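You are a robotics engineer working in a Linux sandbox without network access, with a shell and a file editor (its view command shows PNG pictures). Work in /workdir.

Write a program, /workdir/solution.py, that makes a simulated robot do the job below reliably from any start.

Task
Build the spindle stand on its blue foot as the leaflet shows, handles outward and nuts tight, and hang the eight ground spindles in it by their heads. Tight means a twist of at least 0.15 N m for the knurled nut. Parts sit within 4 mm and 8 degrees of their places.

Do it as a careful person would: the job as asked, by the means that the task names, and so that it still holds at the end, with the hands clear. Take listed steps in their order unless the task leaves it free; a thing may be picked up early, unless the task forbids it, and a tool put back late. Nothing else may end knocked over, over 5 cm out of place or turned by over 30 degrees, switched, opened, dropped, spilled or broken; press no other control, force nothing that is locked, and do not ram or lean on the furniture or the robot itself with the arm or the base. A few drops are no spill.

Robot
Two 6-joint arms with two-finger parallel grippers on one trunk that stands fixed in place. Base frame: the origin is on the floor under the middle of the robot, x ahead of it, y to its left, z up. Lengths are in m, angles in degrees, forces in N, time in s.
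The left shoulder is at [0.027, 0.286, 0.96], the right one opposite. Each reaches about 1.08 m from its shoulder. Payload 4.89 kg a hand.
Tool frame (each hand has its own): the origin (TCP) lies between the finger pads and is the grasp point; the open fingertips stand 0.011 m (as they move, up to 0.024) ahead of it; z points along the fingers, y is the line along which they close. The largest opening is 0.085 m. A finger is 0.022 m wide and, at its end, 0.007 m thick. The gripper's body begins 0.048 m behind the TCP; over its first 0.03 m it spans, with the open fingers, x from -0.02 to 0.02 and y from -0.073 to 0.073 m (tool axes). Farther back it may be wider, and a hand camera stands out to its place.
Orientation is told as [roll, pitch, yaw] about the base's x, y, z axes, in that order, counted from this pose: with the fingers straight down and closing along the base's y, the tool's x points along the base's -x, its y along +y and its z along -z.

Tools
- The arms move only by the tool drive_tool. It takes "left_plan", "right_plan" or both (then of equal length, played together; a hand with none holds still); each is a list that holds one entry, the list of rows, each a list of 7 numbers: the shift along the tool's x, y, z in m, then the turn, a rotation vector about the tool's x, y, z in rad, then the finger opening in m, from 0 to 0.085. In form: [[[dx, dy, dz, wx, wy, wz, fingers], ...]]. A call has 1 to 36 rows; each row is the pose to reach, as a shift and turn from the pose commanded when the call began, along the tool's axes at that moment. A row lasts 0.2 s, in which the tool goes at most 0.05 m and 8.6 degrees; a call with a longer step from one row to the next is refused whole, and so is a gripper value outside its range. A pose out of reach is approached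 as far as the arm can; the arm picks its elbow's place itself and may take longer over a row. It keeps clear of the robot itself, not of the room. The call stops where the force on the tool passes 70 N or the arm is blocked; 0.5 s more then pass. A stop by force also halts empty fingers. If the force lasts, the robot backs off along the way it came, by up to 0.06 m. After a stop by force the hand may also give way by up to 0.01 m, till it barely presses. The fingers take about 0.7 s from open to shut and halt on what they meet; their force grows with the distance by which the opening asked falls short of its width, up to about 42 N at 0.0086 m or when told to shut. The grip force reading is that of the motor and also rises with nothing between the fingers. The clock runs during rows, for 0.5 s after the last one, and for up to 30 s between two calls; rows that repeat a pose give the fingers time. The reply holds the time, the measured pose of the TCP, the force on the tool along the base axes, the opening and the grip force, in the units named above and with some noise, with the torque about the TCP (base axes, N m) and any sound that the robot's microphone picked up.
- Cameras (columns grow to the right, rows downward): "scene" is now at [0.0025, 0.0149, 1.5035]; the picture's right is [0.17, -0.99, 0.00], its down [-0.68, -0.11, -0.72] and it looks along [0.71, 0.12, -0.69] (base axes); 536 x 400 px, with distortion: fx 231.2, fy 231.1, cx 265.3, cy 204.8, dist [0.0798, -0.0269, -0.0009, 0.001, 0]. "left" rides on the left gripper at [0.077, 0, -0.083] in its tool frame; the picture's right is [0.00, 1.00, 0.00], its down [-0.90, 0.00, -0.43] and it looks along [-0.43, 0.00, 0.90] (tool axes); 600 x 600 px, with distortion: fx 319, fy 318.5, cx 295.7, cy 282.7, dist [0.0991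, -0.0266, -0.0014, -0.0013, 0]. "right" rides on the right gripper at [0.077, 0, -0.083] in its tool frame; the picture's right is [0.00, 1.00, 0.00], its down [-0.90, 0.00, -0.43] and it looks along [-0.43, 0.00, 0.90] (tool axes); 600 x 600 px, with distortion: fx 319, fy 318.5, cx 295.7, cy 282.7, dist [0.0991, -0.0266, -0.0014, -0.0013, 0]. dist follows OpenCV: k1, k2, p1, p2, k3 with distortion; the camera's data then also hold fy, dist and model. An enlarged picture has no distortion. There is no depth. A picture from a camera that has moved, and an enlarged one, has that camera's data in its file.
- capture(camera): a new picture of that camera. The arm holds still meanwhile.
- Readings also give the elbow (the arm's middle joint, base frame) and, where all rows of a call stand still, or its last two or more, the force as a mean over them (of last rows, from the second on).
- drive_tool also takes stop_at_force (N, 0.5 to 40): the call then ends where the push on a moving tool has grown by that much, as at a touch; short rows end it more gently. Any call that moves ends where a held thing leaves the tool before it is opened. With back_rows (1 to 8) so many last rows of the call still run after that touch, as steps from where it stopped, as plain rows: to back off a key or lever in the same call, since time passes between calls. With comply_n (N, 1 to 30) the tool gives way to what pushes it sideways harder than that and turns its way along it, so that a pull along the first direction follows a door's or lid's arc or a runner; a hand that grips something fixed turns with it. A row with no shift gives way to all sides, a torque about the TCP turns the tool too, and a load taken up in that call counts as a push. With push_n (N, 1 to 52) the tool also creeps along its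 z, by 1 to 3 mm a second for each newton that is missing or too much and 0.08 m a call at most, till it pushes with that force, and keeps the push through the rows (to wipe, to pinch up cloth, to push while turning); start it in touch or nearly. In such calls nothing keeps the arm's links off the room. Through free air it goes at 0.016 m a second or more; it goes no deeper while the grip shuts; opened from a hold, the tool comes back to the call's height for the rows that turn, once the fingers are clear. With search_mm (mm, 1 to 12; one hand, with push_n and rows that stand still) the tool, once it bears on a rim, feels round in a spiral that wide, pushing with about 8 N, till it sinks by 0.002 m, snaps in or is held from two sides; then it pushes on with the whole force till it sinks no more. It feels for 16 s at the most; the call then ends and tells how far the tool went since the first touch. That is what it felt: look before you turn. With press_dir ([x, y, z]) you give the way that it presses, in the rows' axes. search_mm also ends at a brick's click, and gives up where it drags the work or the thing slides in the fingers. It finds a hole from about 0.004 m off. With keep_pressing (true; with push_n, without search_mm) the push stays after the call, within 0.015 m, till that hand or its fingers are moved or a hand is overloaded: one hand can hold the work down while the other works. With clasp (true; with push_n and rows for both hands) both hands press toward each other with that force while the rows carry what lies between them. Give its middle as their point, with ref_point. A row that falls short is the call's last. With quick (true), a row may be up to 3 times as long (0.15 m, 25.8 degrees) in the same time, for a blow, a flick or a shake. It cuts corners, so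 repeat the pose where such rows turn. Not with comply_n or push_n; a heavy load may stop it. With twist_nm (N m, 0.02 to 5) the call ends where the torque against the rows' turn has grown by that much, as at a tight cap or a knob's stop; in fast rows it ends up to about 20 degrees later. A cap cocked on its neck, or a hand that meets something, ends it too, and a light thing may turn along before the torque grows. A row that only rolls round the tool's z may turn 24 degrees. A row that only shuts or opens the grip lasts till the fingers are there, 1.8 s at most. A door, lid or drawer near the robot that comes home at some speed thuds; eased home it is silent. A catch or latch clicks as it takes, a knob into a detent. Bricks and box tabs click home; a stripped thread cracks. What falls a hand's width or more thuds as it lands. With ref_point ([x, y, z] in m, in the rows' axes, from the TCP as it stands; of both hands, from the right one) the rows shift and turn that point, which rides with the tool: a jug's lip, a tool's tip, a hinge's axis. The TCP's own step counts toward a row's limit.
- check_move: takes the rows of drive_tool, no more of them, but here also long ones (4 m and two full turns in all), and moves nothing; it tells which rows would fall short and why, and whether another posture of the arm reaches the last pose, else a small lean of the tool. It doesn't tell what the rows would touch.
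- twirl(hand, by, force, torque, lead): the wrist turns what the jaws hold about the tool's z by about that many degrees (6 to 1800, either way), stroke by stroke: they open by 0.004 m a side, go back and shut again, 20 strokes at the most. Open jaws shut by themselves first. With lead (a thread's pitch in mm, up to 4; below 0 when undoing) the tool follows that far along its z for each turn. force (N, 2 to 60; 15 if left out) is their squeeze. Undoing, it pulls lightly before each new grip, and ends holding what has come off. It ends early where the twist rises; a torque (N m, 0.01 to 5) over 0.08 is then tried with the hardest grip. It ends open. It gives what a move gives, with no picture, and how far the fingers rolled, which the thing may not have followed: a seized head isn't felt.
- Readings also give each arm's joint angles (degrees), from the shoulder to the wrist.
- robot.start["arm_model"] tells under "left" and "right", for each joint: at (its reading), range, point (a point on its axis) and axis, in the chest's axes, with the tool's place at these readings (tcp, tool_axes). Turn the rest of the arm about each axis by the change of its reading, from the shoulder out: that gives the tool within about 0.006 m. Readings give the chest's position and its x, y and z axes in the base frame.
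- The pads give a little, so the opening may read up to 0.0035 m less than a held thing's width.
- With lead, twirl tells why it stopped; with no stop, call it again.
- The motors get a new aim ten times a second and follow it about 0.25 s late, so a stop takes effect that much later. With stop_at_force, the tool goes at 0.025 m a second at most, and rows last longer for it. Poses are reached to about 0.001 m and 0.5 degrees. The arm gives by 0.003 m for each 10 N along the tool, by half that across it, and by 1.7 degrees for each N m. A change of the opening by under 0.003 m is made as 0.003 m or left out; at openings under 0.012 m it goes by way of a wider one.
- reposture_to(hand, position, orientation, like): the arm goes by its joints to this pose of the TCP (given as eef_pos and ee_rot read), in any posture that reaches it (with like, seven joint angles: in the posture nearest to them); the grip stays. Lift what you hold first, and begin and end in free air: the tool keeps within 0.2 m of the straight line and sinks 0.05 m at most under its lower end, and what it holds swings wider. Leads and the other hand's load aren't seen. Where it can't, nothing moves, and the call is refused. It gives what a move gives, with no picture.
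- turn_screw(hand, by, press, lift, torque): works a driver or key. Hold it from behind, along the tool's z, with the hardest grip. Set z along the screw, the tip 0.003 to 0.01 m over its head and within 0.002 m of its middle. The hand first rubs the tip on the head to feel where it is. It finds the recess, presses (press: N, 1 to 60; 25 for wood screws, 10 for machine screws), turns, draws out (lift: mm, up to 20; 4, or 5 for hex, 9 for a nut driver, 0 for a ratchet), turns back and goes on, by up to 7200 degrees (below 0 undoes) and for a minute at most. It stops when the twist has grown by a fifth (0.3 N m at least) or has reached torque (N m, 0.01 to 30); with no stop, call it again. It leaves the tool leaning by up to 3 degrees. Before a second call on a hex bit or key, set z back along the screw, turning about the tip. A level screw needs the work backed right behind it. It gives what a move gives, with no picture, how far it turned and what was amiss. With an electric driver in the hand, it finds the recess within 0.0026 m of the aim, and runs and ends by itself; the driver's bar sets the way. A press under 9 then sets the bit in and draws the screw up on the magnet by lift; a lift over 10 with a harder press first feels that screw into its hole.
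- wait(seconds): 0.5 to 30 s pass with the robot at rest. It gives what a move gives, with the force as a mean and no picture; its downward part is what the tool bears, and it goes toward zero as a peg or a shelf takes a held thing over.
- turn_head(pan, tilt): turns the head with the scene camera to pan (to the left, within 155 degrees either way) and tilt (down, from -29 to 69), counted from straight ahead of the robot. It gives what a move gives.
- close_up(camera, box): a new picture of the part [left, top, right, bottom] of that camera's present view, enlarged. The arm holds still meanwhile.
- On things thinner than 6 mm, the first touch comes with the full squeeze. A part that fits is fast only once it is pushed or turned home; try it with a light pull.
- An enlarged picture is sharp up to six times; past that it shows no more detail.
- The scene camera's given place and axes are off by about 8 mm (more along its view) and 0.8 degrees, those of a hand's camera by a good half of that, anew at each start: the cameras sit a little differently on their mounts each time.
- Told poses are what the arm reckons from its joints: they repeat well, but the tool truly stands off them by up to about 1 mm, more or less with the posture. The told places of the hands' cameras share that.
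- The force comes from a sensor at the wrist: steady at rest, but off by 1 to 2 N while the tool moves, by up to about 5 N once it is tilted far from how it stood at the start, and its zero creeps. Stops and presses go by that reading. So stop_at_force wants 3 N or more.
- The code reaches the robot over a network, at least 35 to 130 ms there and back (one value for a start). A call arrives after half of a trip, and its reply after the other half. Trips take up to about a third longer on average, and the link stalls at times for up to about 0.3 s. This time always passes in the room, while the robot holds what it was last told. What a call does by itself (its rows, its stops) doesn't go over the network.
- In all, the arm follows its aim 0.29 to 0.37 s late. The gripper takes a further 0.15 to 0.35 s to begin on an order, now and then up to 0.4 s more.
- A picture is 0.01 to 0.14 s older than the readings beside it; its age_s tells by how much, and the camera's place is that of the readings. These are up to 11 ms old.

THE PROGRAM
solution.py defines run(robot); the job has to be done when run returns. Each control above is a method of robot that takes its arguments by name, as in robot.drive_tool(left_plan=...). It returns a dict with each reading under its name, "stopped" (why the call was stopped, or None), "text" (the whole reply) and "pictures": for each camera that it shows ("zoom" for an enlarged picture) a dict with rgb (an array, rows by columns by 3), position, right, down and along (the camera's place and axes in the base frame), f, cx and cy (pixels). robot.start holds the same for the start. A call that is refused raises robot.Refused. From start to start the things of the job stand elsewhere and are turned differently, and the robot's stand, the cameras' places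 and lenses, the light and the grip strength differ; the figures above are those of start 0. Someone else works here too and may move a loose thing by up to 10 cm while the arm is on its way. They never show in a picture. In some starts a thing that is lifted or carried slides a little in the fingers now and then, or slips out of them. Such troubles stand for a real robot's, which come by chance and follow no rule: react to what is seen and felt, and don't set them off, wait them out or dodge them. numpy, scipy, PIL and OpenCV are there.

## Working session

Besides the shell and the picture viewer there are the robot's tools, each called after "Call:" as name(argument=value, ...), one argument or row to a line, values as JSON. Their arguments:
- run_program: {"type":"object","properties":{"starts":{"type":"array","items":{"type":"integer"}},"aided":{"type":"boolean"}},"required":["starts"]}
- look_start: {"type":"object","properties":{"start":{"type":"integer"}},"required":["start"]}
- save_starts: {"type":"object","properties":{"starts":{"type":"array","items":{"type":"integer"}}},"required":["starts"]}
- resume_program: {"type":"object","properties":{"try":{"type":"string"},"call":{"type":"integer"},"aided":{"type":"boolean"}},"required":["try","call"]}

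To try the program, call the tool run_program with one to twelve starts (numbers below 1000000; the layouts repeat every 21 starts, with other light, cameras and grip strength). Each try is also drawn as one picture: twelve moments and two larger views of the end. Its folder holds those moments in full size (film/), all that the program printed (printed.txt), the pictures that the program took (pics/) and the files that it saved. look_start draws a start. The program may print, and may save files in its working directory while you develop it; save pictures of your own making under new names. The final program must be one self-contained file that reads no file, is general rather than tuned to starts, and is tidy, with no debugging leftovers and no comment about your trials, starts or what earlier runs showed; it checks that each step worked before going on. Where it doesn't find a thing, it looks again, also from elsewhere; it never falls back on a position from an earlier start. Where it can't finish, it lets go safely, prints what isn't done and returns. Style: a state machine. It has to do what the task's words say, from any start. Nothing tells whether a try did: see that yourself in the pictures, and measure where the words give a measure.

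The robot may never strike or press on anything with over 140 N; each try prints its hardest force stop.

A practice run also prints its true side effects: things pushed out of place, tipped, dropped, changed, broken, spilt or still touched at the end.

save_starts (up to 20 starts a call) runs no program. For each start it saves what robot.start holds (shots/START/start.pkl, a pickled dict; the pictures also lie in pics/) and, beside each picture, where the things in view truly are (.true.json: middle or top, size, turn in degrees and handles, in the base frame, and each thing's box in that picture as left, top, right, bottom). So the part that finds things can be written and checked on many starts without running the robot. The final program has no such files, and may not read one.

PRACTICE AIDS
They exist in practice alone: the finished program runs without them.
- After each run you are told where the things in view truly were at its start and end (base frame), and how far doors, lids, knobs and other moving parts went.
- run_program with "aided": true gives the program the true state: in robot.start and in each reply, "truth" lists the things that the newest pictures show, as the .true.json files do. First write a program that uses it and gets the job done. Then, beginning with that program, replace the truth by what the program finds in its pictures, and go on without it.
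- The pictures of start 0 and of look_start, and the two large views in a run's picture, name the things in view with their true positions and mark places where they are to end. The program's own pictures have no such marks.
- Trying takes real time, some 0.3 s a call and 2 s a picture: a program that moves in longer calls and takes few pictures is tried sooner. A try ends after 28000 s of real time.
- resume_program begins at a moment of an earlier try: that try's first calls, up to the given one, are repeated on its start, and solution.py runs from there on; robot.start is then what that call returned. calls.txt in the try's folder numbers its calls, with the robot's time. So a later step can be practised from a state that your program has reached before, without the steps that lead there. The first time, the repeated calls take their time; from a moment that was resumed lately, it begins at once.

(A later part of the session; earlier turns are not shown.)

```bash
cd /workdir && cat src/50_bench.py src/55_hands.py src/60_foot.py src/62_legs.py
```

```text
# ---------------------------------------------------------------- the workplace

TRAVEL = 0.25
TABLE_TINTS = (0.02, -0.2)
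PARKED = {"left": Pose([0.52, 0.48, 1.1], tool_axes()), "right": Pose([0.48, -0.42, 1.08], tool_axes())}


def distances(points, boxes):
    """How far each point is from the nearest of some boxes, each a pose and half sizes."""
    least = np.full(np.shape(points)[:-1], np.inf)
    for box, half in boxes:
        outside = np.maximum(np.abs(box.inverse()(points)) - half, 0)
        least = np.minimum(least, np.sqrt((outside * outside).sum(-1)))
    return least


def room(poses, width, boxes):
    """For each pose of a hand, its least distance from the boxes."""
    centres, radii = hand_balls(width)
    return (distances(np.array([pose(centres) for pose in poses]), boxes) - radii).min(1)


class Bench:
    """What is known of the workplace, and ways to look at it and to move about in it."""

    def __init__(self, robot):
        self.link = Link(robot)
        self.left, self.right = Arm(self.link, "left"), Arm(self.link, "right")
        self.stand = self.rack = None
        self.standing_legs, self.loose_nuts = [], []
        self.legs_in, self.handles_on, self.nuts_on, self.spindles_in = [], [], [], []
        self.plate_on = False

    @property
    def top(self):
        return self.left.top

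    # -- room

    def tall_things(self):
        leg = (0.007, 0.007, LEG_LENGTH / 2)
        boxes = [(pose @ Pose(Z * LEG_LENGTH / 2), leg) for pose in self.standing_legs]
        if self.rack is not None:
            boxes.append((self.rack @ Pose([0.29, 0.0, 0.1]), (0.05, 0.18, 0.12)))
        if self.stand is not None:
            boxes += [(self.stand @ Pose(corner - 0.015 * Z), (0.012, 0.012, 0.015)) for corner in CORNERS]
            boxes += [(self.stand @ Pose(CORNERS[k] + 0.05 * Z), leg) for k in self.legs_in]
            if self.plate_on:
                boxes.append((self.stand @ Pose(0.117 * Z), (0.137, 0.064, 0.018)))
        return boxes

    def all_things(self, arm):
        """The tall things and the low ones, at the heights at which this arm sees them."""
        front = 0.42 if self.rack is None else self.rack.p[0] - 0.2
        boxes = self.tall_things() + [(Pose([front + 0.5, 0, arm.top - 0.1]), (0.5, 2.0, 0.1))]
        if self.stand is not None:
            boxes.append((Pose(at_height(self.stand.p, arm.top), self.stand.R), (0.125, 0.08, 0.014)))
        if self.rack is not None:
            rack = Pose(at_height(self.rack.p, arm.top + BOARD_HEIGHT), self.rack.R)
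            boxes += [(rack @ Pose([x, y, 0]), (a, b, height)) for x, y, a, b, height in RACK_RELIEF]
            boxes.append((rack @ Pose([0.053, 0, -BOARD_HEIGHT]), (0.153, 0.134, BOARD_HEIGHT)))
        return boxes

    def allows(self, arm, *poses):
        """Whether the arm reaches these poses with its wrist clear of everything."""
        for pose in poses:
            q = arm.posture(pose)
            if q is None or distances(arm.forward(q)[1][3:5], self.all_things(arm)).min() < 0.065:
                return False
        return True

    def go(self, arm, goal, opening=None, hanging=0.0, step=ROW_SHIFT):
        """Travel above everything, with room for a load that hangs this far below the hand."""
        arm.travel(goal, self.top + TRAVEL + hanging, opening, step)

    def park(self, arm):
        if norm(arm.pose.p - PARKED[arm.side].p) > 0.02:
            self.go(arm, PARKED[arm.side])

    def call_up(self, arm):
        """Make way for one arm by parking the other."""
        self.park(self.right if arm is self.left else self.left)
        return arm

    def vantage(self, arm, target, distance, lean=0, turn=0, roll=0):
        """A free pose within reach from which the arm's camera sees the target, or None."""
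        for farther, more in product((1.0, 1.2, 1.45), range(0, 61, 10)):
            axes = tool_axes(arm.bearing(target) + turn, min(lean + more, 60), roll)
            pose = viewpoint(target, distance * farther, axes)
            if room([pose], FULL_OPEN, self.all_things(arm))[0] > 0.025 and self.allows(arm, pose):
                return pose
        return None

    def visit(self, arm, target, distance, opening=FULL_OPEN, **how):
        """Take the arm's camera to where it sees a place."""
        pose = self.vantage(arm, target, distance, **how)
        if pose is None:
            raise Setback(f"the {arm.side} camera cannot get a view of the place")
        self.go(arm, pose, 0 if arm.opening == 0 else opening)

    def view(self, arm, target, distance, **how):
        self.visit(arm, target, distance, **how)
        return arm.look()

    def views(self, arm, target, distance):
        """Pictures of a place from one side after another, for as long as they are asked for."""
        for lean, turn, farther in ((0, 0, 1.0), (25, 30, 1.15), (25, -30, 1.15)):
            if self.vantage(arm, target, distance * farther, lean, turn) is not None:
                yield self.view(arm, target, distance * farther, lean=lean, turn=turn)

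    def without_stand(self, view):
        """The picture, with the stand's upper part left out."""
        view.hide(self.stand(box_corners(0.142, 0.072, PLATE_TOP - 0.012, STUD_TIP + 0.008)))
        return view

    # -- the stand

    def foot_in(self, view, near, half):
        """The foot's pose as one picture shows it, or None."""
        centre = at_height(near, self.top + 0.012)
        pose, score = find_flat([view], is_blue, FOOT_BOXES, centre, half, 0.004, np.arange(-180, 0, 3), 0.02)
        if score < 0.4:
            return None
        pose = Pose(at_height(pose.p, self.top + FOOT_HEIGHT), pose.R)
        pose = scan([view], foot_outline, pose, 0.012, 3, 0.018)
        pose = refine([view], foot_shape, pose, leeway(0.004, 0.004, 0.006, 1, 1, 2))
        return pose if agreement([view], foot_shape, pose) > 0.55 else None

    def balance(self, arm, view, foot):
        """Take a camera's colour cast from the bare table round the foot."""
        plan = Plan(at_height(foot.p, self.top), 0.2, 0.004)
        colours, seen = plan.colours(view)
        beyond = (np.abs(foot.inverse()(plan.points))[..., :2] - [0.125, 0.08]).max(-1)
        red, blue, _ = tints(colours[seen & (beyond > 0.012) & (beyond < 0.035)])
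        if len(red) > 100:
            cast = np.clip([np.median(red), np.median(blue)] - np.array(TABLE_TINTS), -0.12, 0.12)
            arm.gains = arm.gains * np.exp([-cast[0], 0, -cast[1]])

    def find_foot(self):
        """Look for the foot all over the bench."""
        for place in ([0.76, 0.17], [0.72, 0.4], [0.72, -0.05]):
            target = np.array([*place, self.top])
            for view in self.views(self.left, target, 0.42):
                foot = self.foot_in(view, target, 0.45)
                if foot is not None:
                    self.stand = Pose(at_height(foot.p, self.top + FOOT_HEIGHT), about(Z, foot.yaw))
                    return
        raise Setback("the foot was not found")

    def calibrate(self, arm):
        """Find how the arm's camera truly sits on it, from views of the foot; returns the foot's pose."""
        arm.mount, views, poses = np.zeros(6), [], []
        for lean, turn, roll in ((0, 0, 90), (0, 0, 0), (0, 0, -90), (35, -25, -30), (45, 0, 0), (35, 25, 30)):
            if self.vantage(arm, self.stand.p, 0.25, lean, turn, roll) is None:
                continue
            view = self.view(arm, self.stand.p, 0.25, lean=lean, turn=turn, roll=roll)
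            foot = self.foot_in(view, self.stand.p, 0.3)
            if foot is None:
                continue
            if abs(wrap(foot.yaw - self.stand.yaw)) > 90:
                foot = foot @ Pose(np.zeros(3), about(Z, 180))
            views.append(view)
            poses.append(foot)
        if len(views) < 4:
            raise Setback("too few pictures showed the foot")
        mount, foot, misfit = calibrate(views, poses, foot_shape)
        note("calibrated", arm.side, len(views), mount[:3] * 1e3, np.degrees(mount[3:]), foot.p, foot.yaw, misfit)
        if misfit > 0.0009:
            raise Setback("the foot did not stay in one place")
        self.balance(arm, views[1], foot)
        arm.mount, arm.top = mount, foot.p[2] - FOOT_HEIGHT
        return Pose(foot.p, about(Z, foot.yaw))

    def follow_plate(self, view, reach=0.006):
        """Measure the stand again by the plate that lies on it."""
        guess = self.stand @ Pose(PLATE_TOP * Z)
        free = [k for k in range(len(HOLES)) if k not in self.spindles_in]
        plate, share = follow([view], lambda eye: plate_marks(free), guess, reach, 1, leeway(0.002, 0.002, yaw=0.4))
        note("stand by plate", (plate.p - guess.p) * 1e3, plate.yaw - guess.yaw, share)
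        if share < 0.4:
            raise Setback("the stand is no longer where it was")
        self.stand = plate @ Pose(-PLATE_TOP * Z)

    # -- the rack

    def find_rack(self):
        """Look for the board that holds the legs and the spindles."""
        target = np.array([self.stand.p[0] - 0.02, self.stand.p[1] - 0.3, self.top + BOARD_HEIGHT])
        for view in self.views(self.right, target, 0.4):
            rack, score = find_flat([view], is_wood, RACK_BOARD, target, 0.36, 0.004, np.arange(-24, 25, 2), 0.02)
            note("rack", rack.p, rack.yaw, score)
            if score > 0.45:
                self.rack = rack
                return
        raise Setback("the rack was not found")

    def follow_rack(self, view):
        """Measure the rack again with the right camera; returns whether the picture bore it out."""
        guess = Pose(at_height(self.rack.p, self.right.top + BOARD_HEIGHT), self.rack.R)
        rack, share = follow([view], block_shape, guess, 0.012, 2, leeway(0.002, 0.002, yaw=1))
        note("rack by block", (rack.p - guess.p) * 1e3, rack.yaw - guess.yaw, share)
        if share > 0.5:
            self.rack = rack
        return share > 0.5


# ---------------------------------------------------------------- taking hold


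def sight(view, shape, pose, kept, name, reach=0.005):
    """Measure a part again just before it is taken; it may have shifted, but not along `kept`."""
    start = Pose(pose.p, rotation(swing(Z, kept)))
    inner = start.inverse() @ pose
    moved, share = follow([view], lambda eye: shape(inner.inverse()(eye)).placed(inner), start, reach, 0,
                          leeway(0.002, 0.002))
    note(name, "close", (moved.p - pose.p) * 1e3, share)
    if share < 0.5:
        raise Setback(f"the {name} is no longer where it was")
    return moved @ inner


def take(arm, grasp, approach, width, slack=0.002):
    """Close in along the fingers, feeling for obstacles, and grip a thing of a known width."""
    opening, ahead = arm.opening, grasp.R[:, 2]
    arm.settle(grasp.shifted(-approach * ahead), along=ahead)
    for _ in range(3):
        stopped = arm.shift(grasp.p - arm.pose.p, stop_at_force=6)
        if not stopped or norm(grasp.p - arm.pose.p) < slack:
            break
        note("met", (grasp.p - arm.pose.p) * 1e3, arm.force)
        arm.shift(-0.004 * ahead)
    else:
        arm.shift(-approach * ahead)
        raise Setback("the fingers met something")
    if abs(arm.grip(0) - width) > 0.003:
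        note("width", arm.width)
        arm.grip(opening)
        arm.shift(-approach * ahead)
        raise Setback("the fingers did not close on the part")


def holds(arm, width):
    return arm.opening == 0 and abs(arm.width - width) < 0.003


def check_hold(arm, width, name):
    if not holds(arm, width):
        raise Setback(f"the {name} has left the hand")


# ---------------------------------------------------------------- step 1: the foot


def plate_hold(stand):
    """Where the left hand will have to be to set the plate on a stand at this pose."""
    return Pose(stand([0, -0.05, PLATE_TOP]), tool_axes(stand.yaw + 90, 90, 90))


def in_reach(bench, stand):
    """Whether the left hand can do all the steps on a stand at this pose."""
    places = [*(CORNERS + 0.2 * Z), *(HOLES + 0.29 * Z)]
    above = [Pose(stand(place), tool_axes(stand.yaw + 90)) for place in places]
    return abs(wrap(stand.yaw + 90)) < 25 and bench.left.reaches(plate_hold(stand), *above)


def place_for_foot(bench, views):
    """A free spot to turn the foot on, and the pose between the boards in which to build on it."""
    def taken(rgb):
        red, blue, _ = tints(rgb)
        return is_wood(rgb) | is_green(rgb) | is_yellow(rgb) | ((blue > 0.1) & (red > -0.15))

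    plan = Plan(at_height(bench.rack([0, 0.3, 0]), bench.top + BOARD_HEIGHT), 0.32, 0.004)
    under_foot = (np.abs(bench.stand.inverse()(plan.points))[..., :2] < [0.135, 0.09]).all(-1)
    filled = ((plan.votes(views, taken) > 0) & ~under_foot).astype(np.uint8)
    filled = cv2.morphologyEx(filled, cv2.MORPH_OPEN, np.ones((3, 3), np.uint8))
    free = cv2.distanceTransform(1 - filled, cv2.DIST_L2, 5) * plan.cell
    ahead = plan.points[..., 0] - bench.rack.p[0]
    aside = plan.points[..., 1] - plan.points[..., 1].mean()
    worth = np.minimum(free, 0.17) - 0.3 * np.abs(ahead) - 0.05 * np.abs(aside)
    pivot = plan.points.reshape(-1, 3)[worth.argmax()]
    for forward, yaw in product(np.arange(0.02, 0.1, 0.01), (-90, -82)):
        x = min(bench.rack.p[0] - 0.02, 0.72) + forward
        row = np.abs(plan.points[:, 0, 0] - x).argmin()
        y = plan.points[row, (np.minimum(free[row], 0.18) - 0.3 * np.abs(plan.points[row, :, 1] - pivot[1])).argmax(), 1]
        goal = Pose([x, y, bench.stand.p[2]], about(Z, yaw))
        if in_reach(bench, goal.shifted(-0.012 * X)):
            return at_height(pivot, goal.p[2]), goal
    raise Setback("there is no place for the foot within reach")


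def slide_foot(bench, pivot, goal):
    """Take the foot by a socket and walk it to the goal, turning it on the way at `pivot`.

    The fingers cannot twist it against its friction outright, so it is kept gliding to and fro
    along the line from the socket to its middle, which takes no twist.
    """
    arm, foot = bench.left, bench.stand
    turn = wrap(goal.yaw - foot.yaw, 180)
    if abs(turn) < 20:
        pivot = (foot.p + goal.p) / 2
    stations = [(foot.p, 0.0), (pivot, 0.0), (pivot, turn), (goal.p, turn)]
    way = []
    for (p, a), (q, b) in zip(stations, stations[1:]):
        steps = int(np.ceil(max(norm(q - p) / 0.007, abs(b - a) / 4, 1)))
        way += [Pose(p + (q - p) * t, about(Z, foot.yaw + a + (b - a) * t)) for t in np.arange(1, steps + 1) / steps]

    def merit(hold):
        poses = [pose @ hold for pose in [foot] + way[::-max(len(way) // 5, 1)]]
        postures = [arm.posture(pose) for pose in poses + [poses[0].shifted(0.08 * Z)]]
        if any(q is None for q in postures) or np.ptp([q[5] for q in postures]) > np.pi:
            return -np.inf
        gap = room([pose.shifted(0.03 * Z) for pose in poses], 0.05, bench.tall_things()).min()
        return min(gap, 0.03) - 0.004 * abs(postures[0][5]) - 0.02 * norm(poses[0].p - arm.base)

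    holds = [Pose(corner + 0.004 * Z, tool_axes(head)) for corner in CORNERS for head in (0, 90, 180, 270)]
    hold = max(holds, key=merit)
    if merit(hold) == -np.inf:
        raise Setback("the foot is out of reach")
    bench.go(arm, (foot @ hold).shifted(0.035 * Z), 0.05)
    socket = foot @ Pose(level(hold.p))
    seen, share = follow([arm.look()], socket_shape, socket, 0.006, 0, leeway(0.003, 0.003))
    if share < 0.5:
        raise Setback("the foot is no longer where it was")
    take(arm, (foot @ hold).shifted(seen.p - socket.p), 0.035, 0.024)
    held = foot.inverse() @ arm.pose
    strokes = [pose @ Pose(0.011 * (-1) ** k * unit(level(held.p))) for k, pose in enumerate(way)] + way[-1:]
    stopped = arm.play([pose @ held for pose in strokes for _ in range(2)])
    note("slid", arm.width, arm.reading("wrist_torque"))
    bench.stand = arm.pose @ held.inverse()
    arm.grip(0.05)
    arm.shift(0.06 * Z)
    if stopped:
        raise Setback("the foot stuck")


def measure_foot(bench):
    """Look at the bare foot again; keeps its pose with x to the robot's right."""
    for view in bench.views(bench.left, bench.stand.p, 0.27):
        foot = bench.foot_in(view, bench.stand.p, 0.3)
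        if foot is not None:
            foot = refine([view], foot_shape, Pose(at_height(foot.p, bench.top + FOOT_HEIGHT), about(Z, foot.yaw)),
                          leeway(0.003, 0.003, yaw=2))
            bench.stand = Pose(foot.p, about(Z, wrap(foot.yaw + 90, 180) - 90))
            return
    raise Setback("the foot was lost from view")


# ---------------------------------------------------------------- step 2: the legs


def leg_end(eye):
    """A leg's lower end: its outline and the lower edges of the faces that are turned to the eye."""
    faces = [out for out in (X, -X, Y, -Y) if eye @ out > 0.02]
    runs = [0.005 * np.cross(Z, out) for out in faces]
    return joined([bar_outline(eye, 0.006, 0.001, 0.02, 12),
                   *(segment(0.0057 * out - run, 0.0057 * out + run, out - Z, 10, -1) for out, run in zip(faces, runs))])


def held_leg(eye):
    return joined([leg_end(eye), leg_shape(eye)])


def find_legs(bench):
    """Find the legs that stand in the rack, with the left camera."""
    for view in bench.views(bench.left, bench.rack([0.02, 0, 0.06]), 0.33):
        guess = Pose(at_height(bench.rack.p, bench.top + BOARD_HEIGHT), bench.rack.R)
        rack, share = follow([view], rack_shape, guess, 0.018, 3, leeway(0.002, 0.002, yaw=1))
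        found = [(rack @ slot, agreement([view], leg_shape, rack @ slot, 0.001)) for slot in LEG_SLOTS]
        note("legs", rack.p, rack.yaw, share, [round(float(share), 2) for pose, share in found])
        if share > 0.45:
            bench.rack = rack
            bench.standing_legs = [pose for pose, share in found if share > 0.55]
            if len(bench.standing_legs) + len(bench.legs_in) >= len(CORNERS):
                return


def leg_grasp(bench, leg):
    """A grasp on a standing leg, with the hand leaning no more than its reach needs."""
    for lean, height, head in product(range(40, 66, 5), (0.07, 0.085, 0.1), (0, -90)):
        axes = tool_axes(leg.yaw + head, lean)
        grasp = Pose(leg(height * Z) - 0.008 * axes[:, 2], axes)
        before = grasp.shifted(-0.045 * axes[:, 2])
        lowest = grasp.shifted(-0.006 * Z)
        if (bench.allows(bench.left, grasp, grasp.shifted(0.04 * Z))
                and room([lowest, before], 0.035, bench.all_things(bench.left)).min() > 0.008
                and lowest(CAMERA)[2] > bench.stand.p[2] + 0.034):
            return grasp
    raise Setback("the leg is out of reach")


def fetch_leg(bench):
    """Take the nearest leg from the rack; returns its pose in the hand."""
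    arm = bench.left
    leg = bench.standing_legs.pop(0)
    grasp = leg_grasp(bench, leg)
    bench.go(arm, grasp.shifted(-0.045 * grasp.R[:, 2]), 0.035)
    seen, share = follow([arm.look()], leg_shape, leg, 0, 0, leeway(0.0005, 0.001))
    note("leg", (seen.p - leg.p) * 1e3, share)
    if share < 0.4:
        raise Setback("the leg is no longer where it was")
    take(arm, grasp.shifted(seen.p - leg.p), 0.04, LEG_SIDE)
    held = arm.pose.inverse() @ seen
    arm.shift(0.04 * Z, step=0.01)
    return held


def seat_leg(bench, held, corner):
    """Put the leg in the hand into a socket."""
    arm = bench.left
    socket = bench.stand @ Pose(CORNERS[corner])

    def hand_over(height):
        """The hand's pose that puts the leg upright, square with the socket and this high over it."""
        poses = [socket @ Pose(height * Z, about(Z, turn)) @ held.inverse() for turn in (0, 90, 180, 270)]
        return max(poses, key=lambda pose: pose.R[0, 2])

    def depth():
        return (socket.p - (arm.pose @ held).p)[2]

    bench.go(arm, hand_over(0.02), hanging=0.02)
    check_hold(arm, LEG_SIDE, "leg")
    view = arm.look()
    socket, share = follow([view], socket_shape, socket, 0.005, 0, leeway(0.002, 0.002))
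    leg = refine([view], held_leg, arm.pose @ held, leeway(0.001, 0.001, 0.002, 1, 1), (0.004, 0.002, 0.001))
    note("hover", (socket.p - bench.stand(CORNERS[corner])) * 1e3, share, "leg moved", (leg.p - (arm.pose @ held).p) * 1e3, leg.tilt, agreement([view], held_leg, leg))
    if share < 0.5:
        raise Setback("the socket is no longer where it was")
    held = arm.pose.inverse() @ leg
    for _ in range(6):
        arm.settle(hand_over(0.003), held.p, within=0.0003)
        touched = arm.shift(-0.013 * Z, step=0.003, stop_at_force=5)
        note("down", touched, ((arm.pose @ held).p - socket.p) * 1e3, arm.force)
        if not touched or depth() > 0.005:
            break
        view = arm.look_at([socket(0.014 * d) for d in (X, -X, Y, -Y)] + [socket(0.02 * Z)], 6)
        socket = refine([view], socket_shape, socket, leeway(0.0005, 0.0005))
        leg = Pose(at_height((arm.pose @ held).p, socket.p[2]), (arm.pose @ held).R)
        leg = scan([view], leg_end, leg, 0.009, step=0.0005)
        leg = refine([view], leg_end, leg, leeway(0.001, 0.001), (0.0008, 0.0005))
        held = arm.pose.inverse() @ leg
        note("touch", (leg.p - socket.p) * 1e3, agreement([view], socket_shape, socket), agreement([view], leg_end, leg))
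        if norm(leg.p - socket.p) < 0.001:
            arm.feel(8, 0.002)
            if depth() > 0.003:
                break
        arm.shift(0.004 * Z)
    else:
        raise Setback("the leg would not enter its socket")
    arm.shift(-(SOCKET_DEPTH + 0.005 - depth()) * Z, step=0.004, stop_at_force=10)
    if depth() < SOCKET_DEPTH - 0.004:
        arm.feel(20, 0.001)
    note("home", ((arm.pose @ held).p - socket.p) * 1e3, arm.force)
    arm.grip(0.035)
    arm.shift(-0.06 * arm.pose.R[:, 2])
    place = socket @ Pose(-SOCKET_DEPTH * Z)
    leg, share = follow([arm.look()], leg_shape, place, 0, 0, leeway(0.0005, 0.0005, 0.003, 0.5, 0.5))
    note("seated", (leg.p - place.p) * 1e3, leg.tilt, share)
    if share < 0.5 or norm(leg.p - place.p) > 0.003:
        raise Setback("the leg does not stand in its socket")
```

```bash
cd /workdir && cat src/64_plate.py src/66_handles.py src/70_spindles.py dev/tail.py dev/e3.py dev/e4.py dev/e5.py dev/build.sh
```

```text
# ---------------------------------------------------------------- step 3: the plate

PLATE_THICKNESS, PLATE_RAILS = 0.006, 0.032


def stand_shape(eye):
    """The foot with its legs."""
    feet = [Pose(corner - SOCKET_DEPTH * Z) for corner in CORNERS]
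    return joined([*(rectangle(corner, 0.012, 0.012, 5) for corner in CORNERS),
                   *(leg_shape(foot.inverse()(eye)).placed(foot) for foot in feet)])


def find_plate(bench):
    """The pose of the plate on its rails, with y pointing away from the robot."""
    target = at_height(bench.stand([-0.33, 0.12, 0]), bench.top + PLATE_RAILS + PLATE_THICKNESS)
    for view in bench.views(bench.left, target, 0.36):
        plate, score = find_flat([view], is_yellow, PLATE_BOXES, target, 0.3, 0.004, np.arange(-180, 0, 3), 0.016)
        plate = scan([view], plate_shape, plate, 0.009, 3, 0.009)
        plate, share = follow([view], plate_shape, plate, 0, 0, leeway(0.002, 0.002, 0.003, 1, 1, 1))
        note("plate", score, plate.p, plate.yaw, plate.tilt, share)
        if score > 0.5 and share > 0.5:
            return plate
    raise Setback("the plate was not found")


def fetch_plate(bench):
    """Pinch the plate's near edge from a slant, and let it tip up into the fingers as they rise."""
    arm, plate = bench.left, find_plate(bench)
    slant, bite = np.radians(45), 0.018
    gap = (PLATE_THICKNESS + bite * np.sin(slant)) / np.cos(slant)
    opening = gap + 0.007
    edge = plate @ Pose([0, -0.064, -PLATE_THICKNESS])
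    axes = tool_axes(90, 90 - np.degrees(slant), 90)
    forward, upward = axes[:, 2], np.cross(X, axes[:, 2])
    grasp = Pose((bite - fingertip_lead(opening)) * forward + (opening / 2 - 0.0015) * upward, axes)
    before = grasp.shifted([0, -0.034, 0.032])
    bench.go(arm, edge @ before, opening)
    view = arm.look()
    seen, share = follow([view], plate_shape, plate, 0, 0, leeway(0.001, 0.001, 0.001, yaw=0.5))
    note("plate close", seen.p, seen.yaw, share)
    if share < 0.5:
        raise Setback("the plate is no longer where it was")
    edge = seen @ Pose([0, -0.064, -PLATE_THICKNESS])
    if arm.play([edge @ grasp.shifted([0, -0.014, 0.01]), edge @ grasp], stop_at_force=7):
        arm.move(edge @ before)
        raise Setback("the fingers met something")
    width = arm.grip(0)
    note("pinched", width, gap, arm.force, arm.reading("wrist_torque"))
    pivot, way = edge([0, 0.119, 0]), []
    for t in np.arange(1, 11) / 10:
        lifted = edge.turned(-edge.R[:, 0] * np.radians(25) * t, pivot)
        left = slant * (1 - t)
        gap = (PLATE_THICKNESS + bite * np.sin(left)) / np.cos(left)
        axes = tool_axes(90, 90 - np.degrees(left), 90)
        way.append(lifted @ Pose((bite - fingertip_lead(gap)) * axes[:, 2] + gap / 2 * np.cross(X, axes[:, 2]), axes))
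    arm.play(way)
    note("tipped", arm.width, arm.force, arm.reading("wrist_torque"))
    held = way[-1].inverse() @ lifted @ Pose([0, 0.064, PLATE_THICKNESS])
    arm.shift(0.05 * Z, step=0.01)
    note("lifted", arm.width, arm.force, arm.reading("wrist_torque"))
    return held


def seat_plate(bench, held):
    """Lower the plate over the four studs, guided by the right camera."""
    arm, eye = bench.left, bench.right
    middle = bench.stand(PLATE_TOP * Z)
    views = [bench.view(eye, middle, 0.3, lean=20, turn=turn) for turn in (-10, 35)]
    stand, share = follow(views, stand_shape, bench.stand, 0.006, 1, leeway(0.002, 0.002, 0.001, yaw=1))
    note("stand by right", stand.p, stand.yaw, share)
    if share < 0.5:
        raise Setback("the stand is no longer where it was")
    over = stand @ Pose((STUD_TIP + PLATE_THICKNESS + 0.008) * Z)
    arm.move(Pose(at_height(arm.pose.p, over.p[2] + 0.1), arm.pose.R), (over @ held.inverse()).shifted(0.06 * Z),
             over @ held.inverse(), step=0.025)
    for _ in range(6):
        check_hold(arm, PLATE_THICKNESS, "plate")
        view = eye.look()
        plate = scan([view], plate_shape, arm.pose @ held, 0.012, 4, 0.005)
        plate, share = follow([view], plate_shape, plate, 0, 0, leeway(0.002, 0.002, 0.003, 2, 2, 2))
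        held = arm.pose.inverse() @ plate
        miss = max(norm(level(plate(corner) - over(corner))) for corner in CORNERS)
        note("plate in hand", (plate.p - over.p) * 1e3, plate.yaw - over.yaw, plate.tilt, share, miss)
        if miss > 0.001 or plate.tilt > 0.7:
            arm.settle(over @ held.inverse(), held.p, within=0.0004)
            continue
        arm.shift(-0.041 * Z, step=0.005, stop_at_force=8)
        note("lowered", ((arm.pose @ held).p - stand.p) * 1e3, arm.force, arm.reading("wrist_torque"))
        if (arm.pose @ held).p[2] < stand.p[2] + STUD_TIP - 0.008:
            break
        arm.move(over @ held.inverse(), step=0.01)
    else:
        raise Setback("the plate would not go over the studs")
    arm.grip(0.03)
    arm.shift(-0.05 * arm.pose.R[:, 2])
    place = stand @ Pose(PLATE_TOP * Z)
    plate, share = follow([eye.look()], plate_shape, place, 0, 0, leeway(0.002, 0.002, 0.003, 2, 2, 2))
    note("plate seated", (plate.p - place.p) * 1e3, plate.tilt, share)
    arm.move(Pose(at_height(arm.pose.p, bench.top + TRAVEL), arm.pose.R))
    if share < 0.45 or norm(plate.p - place.p) > 0.004 or plate.tilt > 2:
        raise Setback("the plate does not lie on the legs")


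# ---------------------------------------------------------------- step 4: the handles

BAR_WIDTH, BAR_HEIGHT = 0.018, 0.010


def handle_in(bench, view, near, half):
    """The rough pose of a handle that lies about in a picture, or None."""
    centre = at_height(near, bench.top + BOARD_HEIGHT + 0.007)
    pose, score = find_flat([bench.without_stand(view)], is_green, HANDLE_BOXES, centre, half, 0.002,
                            np.arange(0, 360, 6), 0.008)
    note("handle", pose.p, pose.yaw, score)
    return pose.shifted(0.003 * Z) if score > 0.35 else None


def find_handle(bench):
    """Find a handle that is not on the stand, and measure it from two sides."""
    arm = bench.left
    for place in ([-0.33, 0.0, 0], [-0.5, 0.0, 0], [0.0, 0.0, 0]):
        target = at_height(bench.stand(place), bench.top)
        for view in bench.views(arm, target, 0.38):
            handle = handle_in(bench, view, target, 0.33)
            if handle is None:
                continue
            views = [bench.view(arm, handle.p, 0.27, lean=lean, turn=turn) for lean, turn in ((25, -40), (0, 0))]
            handle = handle_in(bench, views[-1], handle.p, 0.17)
            if handle is None:
                continue
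            fits = []
            for roll, pitch in ((0, 0), (12, 0), (-12, 0), (0, 15), (0, -15)):
                guess = displaced(handle, leeway(roll=roll, pitch=pitch))
                guess = scan(views[::-1], handle_shape, guess, 0.006, 4, 0.009)
                fits.append(follow(views, handle_shape, guess, 0, 0, leeway(0.003, 0.003, 0.003, 6, 8, 3)))
                note("  fit", fits[-1][0].p, fits[-1][0].yaw, fits[-1][0].tilt, fits[-1][1])
                if fits[-1][1] > 0.8:
                    break
            handle, share = max(fits, key=lambda fit: fit[1])
            if share > 0.55:
                return handle
    raise Setback("no handle was found")


def fetch_handle(bench):
    """Take a handle by its bar; returns its pose in the hand."""
    arm, handle = bench.left, find_handle(bench)
    opening = 0.029
    height = fingertip_lead(BAR_WIDTH) - BAR_HEIGHT + 0.0015
    grasps = [handle @ Pose(height * Z, tool_axes(head)) for head in (90, -90)]
    grasps = [grasp for grasp in grasps if arm.reaches(grasp, grasp.shifted(0.1 * Z))]
    if not grasps:
        raise Setback("the handle is out of reach")
    grasp = max(grasps, key=lambda grasp: min(room([grasp], opening, bench.tall_things())[0], 0.03) - 0.01 * grasp.R[0, 0])
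    bench.go(arm, grasp.shifted(-0.025 * grasp.R[:, 2]), opening)
    seen, share = follow([arm.look()], handle_shape, handle, 0, 0, leeway(0.001, 0.001, yaw=1))
    note("handle close", (seen.p - handle.p) * 1e3, share)
    if share < 0.4:
        raise Setback("the handle is no longer where it was")
    take(arm, seen @ handle.inverse() @ grasp, 0.025, BAR_WIDTH, slack=0.005)
    held = arm.pose.inverse() @ seen
    arm.shift(0.03 * Z, step=0.01)
    return held


def handle_place(stand, end):
    """The pose of the handle at one end (1 or -1) of the stand, its loop outward."""
    return stand @ Pose([0.095 * end, 0, HANDLE_TOP], about(Z, 90 - 90 * end))


def seat_handle(bench, held, end):
    """Lower the handle in the hand over the two studs at one end of the stand."""
    arm = bench.left
    above = STUD_TIP - PLATE_TOP + 0.005

    def hand_over():
        return handle_place(bench.stand, end).shifted(above * Z) @ held.inverse()

    bench.go(arm, hand_over())
    for _ in range(4):
        check_hold(arm, BAR_WIDTH, "handle")
        view = arm.look()
        bench.follow_plate(view)
        handle, share = follow([view], handle_shape, arm.pose @ held, 0.006, 1, leeway(0.002, 0.002, 0.002, 3, 1, 1))
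        note("handle in hand", (handle.p - (arm.pose @ held).p) * 1e3, handle.tilt, share)
        held = arm.pose.inverse() @ handle
        arm.settle(hand_over(), held.p, within=0.0004)
        arm.shift(-(above + 0.003) * Z, step=0.005, stop_at_force=6)
        height = ((arm.pose @ held).p - handle_place(bench.stand, end).p)[2]
        note("lowered", ((arm.pose @ held).p - handle_place(bench.stand, end).p) * 1e3, arm.force, arm.reading("wrist_torque"))
        if height < 0.012:
            break
        arm.move(hand_over(), step=0.01)
    else:
        raise Setback("the handle would not go over the studs")
    arm.grip(0.03)
    arm.shift(0.05 * Z)
    place = handle_place(bench.stand, end)
    handle, share = follow([arm.look()], handle_shape, place, 0, 0, leeway(0.001, 0.001, 0.002, 2, 2, 1))
    note("handle seated", (handle.p - place.p) * 1e3, handle.tilt, share)
    if share < 0.4 or norm(handle.p - place.p) > 0.003:
        raise Setback("the handle does not lie on the plate")


# ---------------------------------------------------------------- step 6: the spindles

SHANK_WIDTH, HEAD_WIDTH = 0.008, 0.012


def head_face(eye):
    """The end face of a spindle's head, with its dark centre hole."""
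    return joined([circle(SPINDLE_LENGTH * Z, 0.0045, 24), circle(SPINDLE_LENGTH * Z, 0.0015, 16, 1)])


def head_shape(eye):
    return joined([head_face(eye), rod_outline(eye, 0.006, SHANK, SPINDLE_LENGTH - 0.006, 5)])


def tip_shape(eye):
    """A spindle's lower end, seen steeply from above."""
    rim = circle(0.0012 * Z, 0.004, 40)
    return joined([rim[rim.across @ unit(level(eye)) > 0.1], rod_outline(eye, 0.004, 0.002, 0.03, 6)])


def find_spindle(bench):
    """The pose of the spindle in the rack that lies nearest to the stand."""
    for view in bench.views(bench.right, bench.rack([0.07, 0, 0.02]), 0.3):
        if bench.follow_rack(view):
            shares = [agreement([view], spindle_shape, bench.rack @ slot, 0.001) for slot in SPINDLE_SLOTS[::-1]]
            note("spindles", np.round(shares, 2))
            for slot, share in zip(SPINDLE_SLOTS[::-1], shares):
                if share > 0.6:
                    return bench.rack @ slot
    raise Setback("no spindle was found in the rack")


def fetch_spindle(bench, spindle):
    """Take a spindle by its shank with the right hand; returns its pose in that hand."""
    arm, opening = bench.right, 0.019
    for lean in range(10, 46, 5):
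        axes = tool_axes(heading(spindle.R[:, 2]), lean)
        grasp = Pose(spindle(0.063 * Z) + (0.008 - fingertip_lead(SHANK_WIDTH)) * axes[:, 2], axes)
        if bench.allows(arm, grasp, grasp.shifted(0.12 * Z)):
            break
    else:
        raise Setback("the spindle is out of reach")
    arm.travel(grasp.shifted(-0.035 * grasp.R[:, 2]), grasp.p[2] + 0.1, opening)
    seen = sight(arm.look(), spindle_shape, spindle, Z, "spindle")
    take(arm, grasp.shifted(seen.p - spindle.p), 0.035, SHANK_WIDTH)
    held = arm.pose.inverse() @ seen
    arm.shift(0.04 * Z, step=0.01)
    return held


def head_grasp(spindle, across):
    """The grasp on a spindle's head from beyond its end, with the camera on the side of `across`."""
    ahead = -spindle.R[:, 2]
    side = unit(across - (across @ ahead) * ahead)
    return Pose(spindle((SHANK + 0.008 + fingertip_lead(HEAD_WIDTH)) * Z),
                np.column_stack([side, np.cross(ahead, side), ahead]))


def pass_spindle(bench, held):
    """Hand the spindle's head from the right hand to the left; returns its pose in the left hand."""
    giver, taker = bench.right, bench.left
    lean = 90 - angle_between(held.R[:, 2], Z)
    for tilt, head, y in product((45, 55, 65), (75, 90, 60), (0.04, 0.08, 0.0)):
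        offer = Pose(bench.rack([-0.03, y, 0.17]), tool_axes(head, lean + 90 - tilt))
        grasp = head_grasp(offer @ held, -offer.R[:, 1])
        before = grasp.shifted(-0.035 * grasp.R[:, 2])
        if (bench.allows(giver, offer) and bench.allows(taker, grasp, before)
                and room([grasp, offer], 0.03, bench.all_things(taker)).min() > 0.015):
            break
    else:
        raise Setback("the hands cannot meet")
    giver.move(Pose(at_height(giver.pose.p, offer.p[2] - 0.04), giver.pose.R), offer)
    check_hold(giver, SHANK_WIDTH, "spindle")
    taker.travel(before.shifted(-0.03 * grasp.R[:, 2]), bench.top + TRAVEL, 0.026)
    taker.move(before)
    spindle = giver.pose @ held
    seen = sight(taker.look_at([spindle(0.126 * Z)], 60), head_shape, spindle, spindle.R[:, 2], "spindle", 0.008)
    take(taker, head_grasp(seen, -giver.pose.R[:, 1]), 0.035, HEAD_WIDTH)
    note("both", taker.force, giver.force)
    held = taker.pose.inverse() @ seen
    giver.grip(0.03)
    giver.shift(-0.06 * giver.pose.R[:, 2])
    return held


def hang_spindle(bench, held, hole):
    """Lower the spindle in the left hand through a hole until its head rests on the plate."""
    arm = bench.left

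    def mouth():
        return bench.stand(HOLES[hole] + PLATE_TOP * Z)

    def hand_over(height):
        axes = tool_axes(bench.stand.yaw + 90)
        axes = rotation(swing(axes @ held.R[:, 2], Z)) @ axes
        return Pose(mouth() + height * Z - axes @ held.p, axes)

    def depth():
        return (mouth() - (arm.pose @ held).p)[2]

    high = hand_over(0.045)
    arm.move(Pose(at_height(arm.pose.p, high.p[2]), high.R), high, high, hand_over(0.012))
    for _ in range(5):
        check_hold(arm, HEAD_WIDTH, "spindle")
        bench.follow_plate(arm.look())
        spindle = arm.pose @ held
        view = arm.look_at([spindle.p, spindle(SPINDLE_LENGTH * Z)], 30)
        seen, share = follow([view], hanging_shape, spindle, 0, 0, leeway(0.003, 0.003, 0.002, 2, 2))
        note("spindle in hand", (seen.p - spindle.p) * 1e3, seen.tilt, share)
        held = arm.pose.inverse() @ seen
        arm.settle(hand_over(0.003), held.p, within=0.0003)
        touched = arm.shift(-0.012 * Z, step=0.003, stop_at_force=4)
        note("down", touched, ((arm.pose @ held).p - mouth()) * 1e3, arm.force)
        if depth() > 0.005:
            break
        arm.move(hand_over(0.012), step=0.01)
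    else:
        raise Setback("the spindle would not enter its hole")
    arm.shift(-(SHANK + 0.003 - depth()) * Z, step=0.005, stop_at_force=6)
    note("hung", ((arm.pose @ held).p - mouth()) * 1e3, arm.force)
    arm.grip(0.021)
    arm.shift(0.05 * Z)
    place = Pose(mouth() - SHANK * Z)
    seen, share = follow([arm.look_at([place(0.126 * Z)], 50)], head_shape, place, 0, 0, leeway(0.0005, 0.0005, 0.003))
    note("spindle seated", (seen.p - place.p) * 1e3, share)
    if share < 0.5 or norm(seen.p - place.p) > 0.003:
        raise Setback("the spindle does not hang by its head")

# ======== development only
import pickle, os, time as _time
np.set_printoptions(precision=4, suppress=True, linewidth=200)
class Recorder:
    def __init__(s, robot):
        s._r = robot; s.start = robot.start; s.Refused = robot.Refused; s.n = 0; s.log = []
        s._save('start', {}, robot.start)
    def _save(s, name, kw, r):
        r = dict(r); pics = {}
        for k, p in r.get('pictures', {}).items():
            p = dict(p); f = f'i{s.n:04d}_{k}.png'; cv2.imwrite(f, p['rgb'][:, :, ::-1]); p['rgb'] = f; pics[k] = p
        r['pictures'] = pics
        with open('rec.pkl', 'ab') as f: pickle.dump((s.n, name, kw, r), f)
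    def __getattr__(s, name):
        def f(**kw):
            try: r = getattr(s._r, name)(**kw)
            except s.Refused as e:
                with open('rec.pkl', 'ab') as g: pickle.dump((s.n, 'refused', kw, {'text': str(e)}), g)
                raise
            s.n += 1; s._save(name, kw, r)
            x = extra(r)
            if x and name not in ('close_up', 'twirl') and (not x.startswith('stopped in row') or '|' in x): print(f'   [{s.n} {name}]', x[:400])
            return r
        return f
def extra(r):
    skip = ('left_', 'right_', 'clock', 'chest', 'head', 'left joints', 'right joints', 'pictures', 'truth', 'taken')
    return ' | '.join(l for l in r['text'].split('\n') if l and not l.startswith(skip))
def info(a, tag=''):
    l = a.link.readings; d = a.side
    print(f"{tag:12s}#{a.link.robot.n} t={l['clock']} p={l[d+'_eef_pos']} r={l[d+'_ee_rot']} F={l[d+'_force']} T={l[d+'_wrist_torque']} w={l[d+'_width']} g={l[d+'_gripper_force']}", 'STOP' if l['stopped'] else '')
def truth(link, name):
    return [(t['centre'], t['yaw'], t['tilt']) for t in link.readings.get('truth') or [] if name in t['name']]
def records(folder):
    out = []
    with open(f'/workdir/runs/{folder}/rec.pkl', 'rb') as f:
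        while True:
            try: out.append(pickle.load(f))
            except EOFError: return out
def with_pics(folder, r):
    r = dict(r); r['pictures'] = {k: dict(p, rgb=cv2.imread(f'/workdir/runs/{folder}/' + p['rgb'])[:, :, ::-1].copy()) for k, p in r['pictures'].items()}
    return r
class Resumed:
    def __init__(s, robot, folder):
        s._r = robot; s.now = robot.start; s.start = with_pics(folder, records(folder)[0][3]); s.Refused = robot.Refused
    def __getattr__(s, n): return getattr(s._r, n)
def resumed(robot, folder, n):
    r = Resumed(robot, folder); rec = Recorder(r); rec.n = n; link = Link(rec); link.readings.update(r.now)
    return link
_rec = None
def note(*a):
    print(f'#{_rec.n if _rec else 0}', *[round(x, 4) if isinstance(x, float) else x for x in a])
def begin(robot):
    global _rec
    _rec = Recorder(robot); return Bench(_rec)
def save(bench, name):
    d = {k: v for k, v in vars(bench).items() if k not in ('link', 'left', 'right')}
    enc = lambda v: ('P', v.p, v.R) if isinstance(v, Pose) else [enc(x) for x in v] if isinstance(v, list) else v
    d = {k: enc(v) for k, v in d.items()}
    pickle.dump((_rec.n, d, [(a.mount, a.gains, a.opening, a.top) for a in (bench.left, bench.right)]), open(f'state_{name}.pkl', 'wb'))
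    print('SAVED', name, _rec.n)
def restore(robot, folder, name):
    global _rec
    n, d, arms = pickle.load(open(f'/workdir/runs/{folder}/state_{name}.pkl', 'rb'))
    r = Resumed(robot, folder); _rec = Recorder(r); _rec.n = n; b = Bench(_rec); b.link.readings.update(r.now)
    dec = lambda v: Pose(v[1], v[2]) if isinstance(v, tuple) and len(v) == 3 and isinstance(v[0], str) else [dec(x) for x in v] if isinstance(v, list) else v
    for k, v in d.items():
        if k != 'top': setattr(b, k, dec(v))
    for a, s in zip((b.left, b.right), arms): a.mount, a.gains, a.opening, a.top = (*s, 0.74)[:4]
    return b
def run(robot):
    b=begin(robot); L,R=b.left,b.right
    b.park(R)
    v=b.find_foot(L); note('foot',b.stand.p,b.stand.yaw)
    b.stand=b.calibrate(L); b.top=b.stand.p[2]-FOOT_HEIGHT; b.stand=Pose(b.stand.p,about(Z,b.stand.yaw))
    v=b.view(L,at_height(b.stand.p,b.top)-0.03*X,0.45)
    vr=b.find_rack(); b.standing_legs=[b.rack@s for s in LEG_SLOTS]; b.park(R)
    pivot,goal=place_for_foot(b,[v]); note('place',pivot,goal.p,goal.yaw)
    for k in range(3):
        if norm(b.stand.p-goal.p)<0.012 and abs(wrap(b.stand.yaw-goal.yaw,180))<6: break
        try: slide_foot(b,pivot,goal)
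        except Setback as s: note('SETBACK',s)
        measure_foot(b); note('foot',b.stand.p,b.stand.yaw,truth(b.link,'foot'))
    measure_foot(b)
    b.park(L); b.calibrate(R); b.park(R)
    save(b,'foot')
    find_legs(b); note(truth(b.link,'leg'))
    for c in range(4):
        held=fetch_leg(b); seat_leg(b,held,c)
    save(b,'legs')
    held=fetch_plate(b); seat_plate(b,held)
    save(b,'plate')
def run(robot):
    b=restore(robot,'012_start1','plate'); L,R=b.left,b.right
    for end in (1,-1):
        held=fetch_handle(b); seat_handle(b,held,end)
    save(b,'handles')
    t=b.rack([-0.08,0.03,0.01])
    b.view(L,t,0.3,FULL_OPEN); b.park(L)
    b.view(R,t,0.3); print(truth(b.link,'nut'))
    for n in ([0.662,-0.156,0.765],[0.574,-0.11,0.755]):
        n=np.array(n)
        for lean,turn in ((0,0),(35,0)):
            b.view(R,n,0.17,lean=lean,turn=turn); R.look_at([n],45)
def run(robot):
    b=restore(robot,'015_start1','nuts'); L,R=b.left,b.right
    for h in range(2):
        b.go(L,Pose(b.stand([-0.02,-0.05,0.3]),tool_axes()))
        s=find_spindle(b); held=fetch_spindle(b,s); held=pass_spindle(b,held); hang_spindle(b,held,h); b.spindles_in.append(h)
#!/bin/bash
cd /workdir; cat src/*.py dev/tail.py "$@" > solution.py; python3 -m py_compile solution.py
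```

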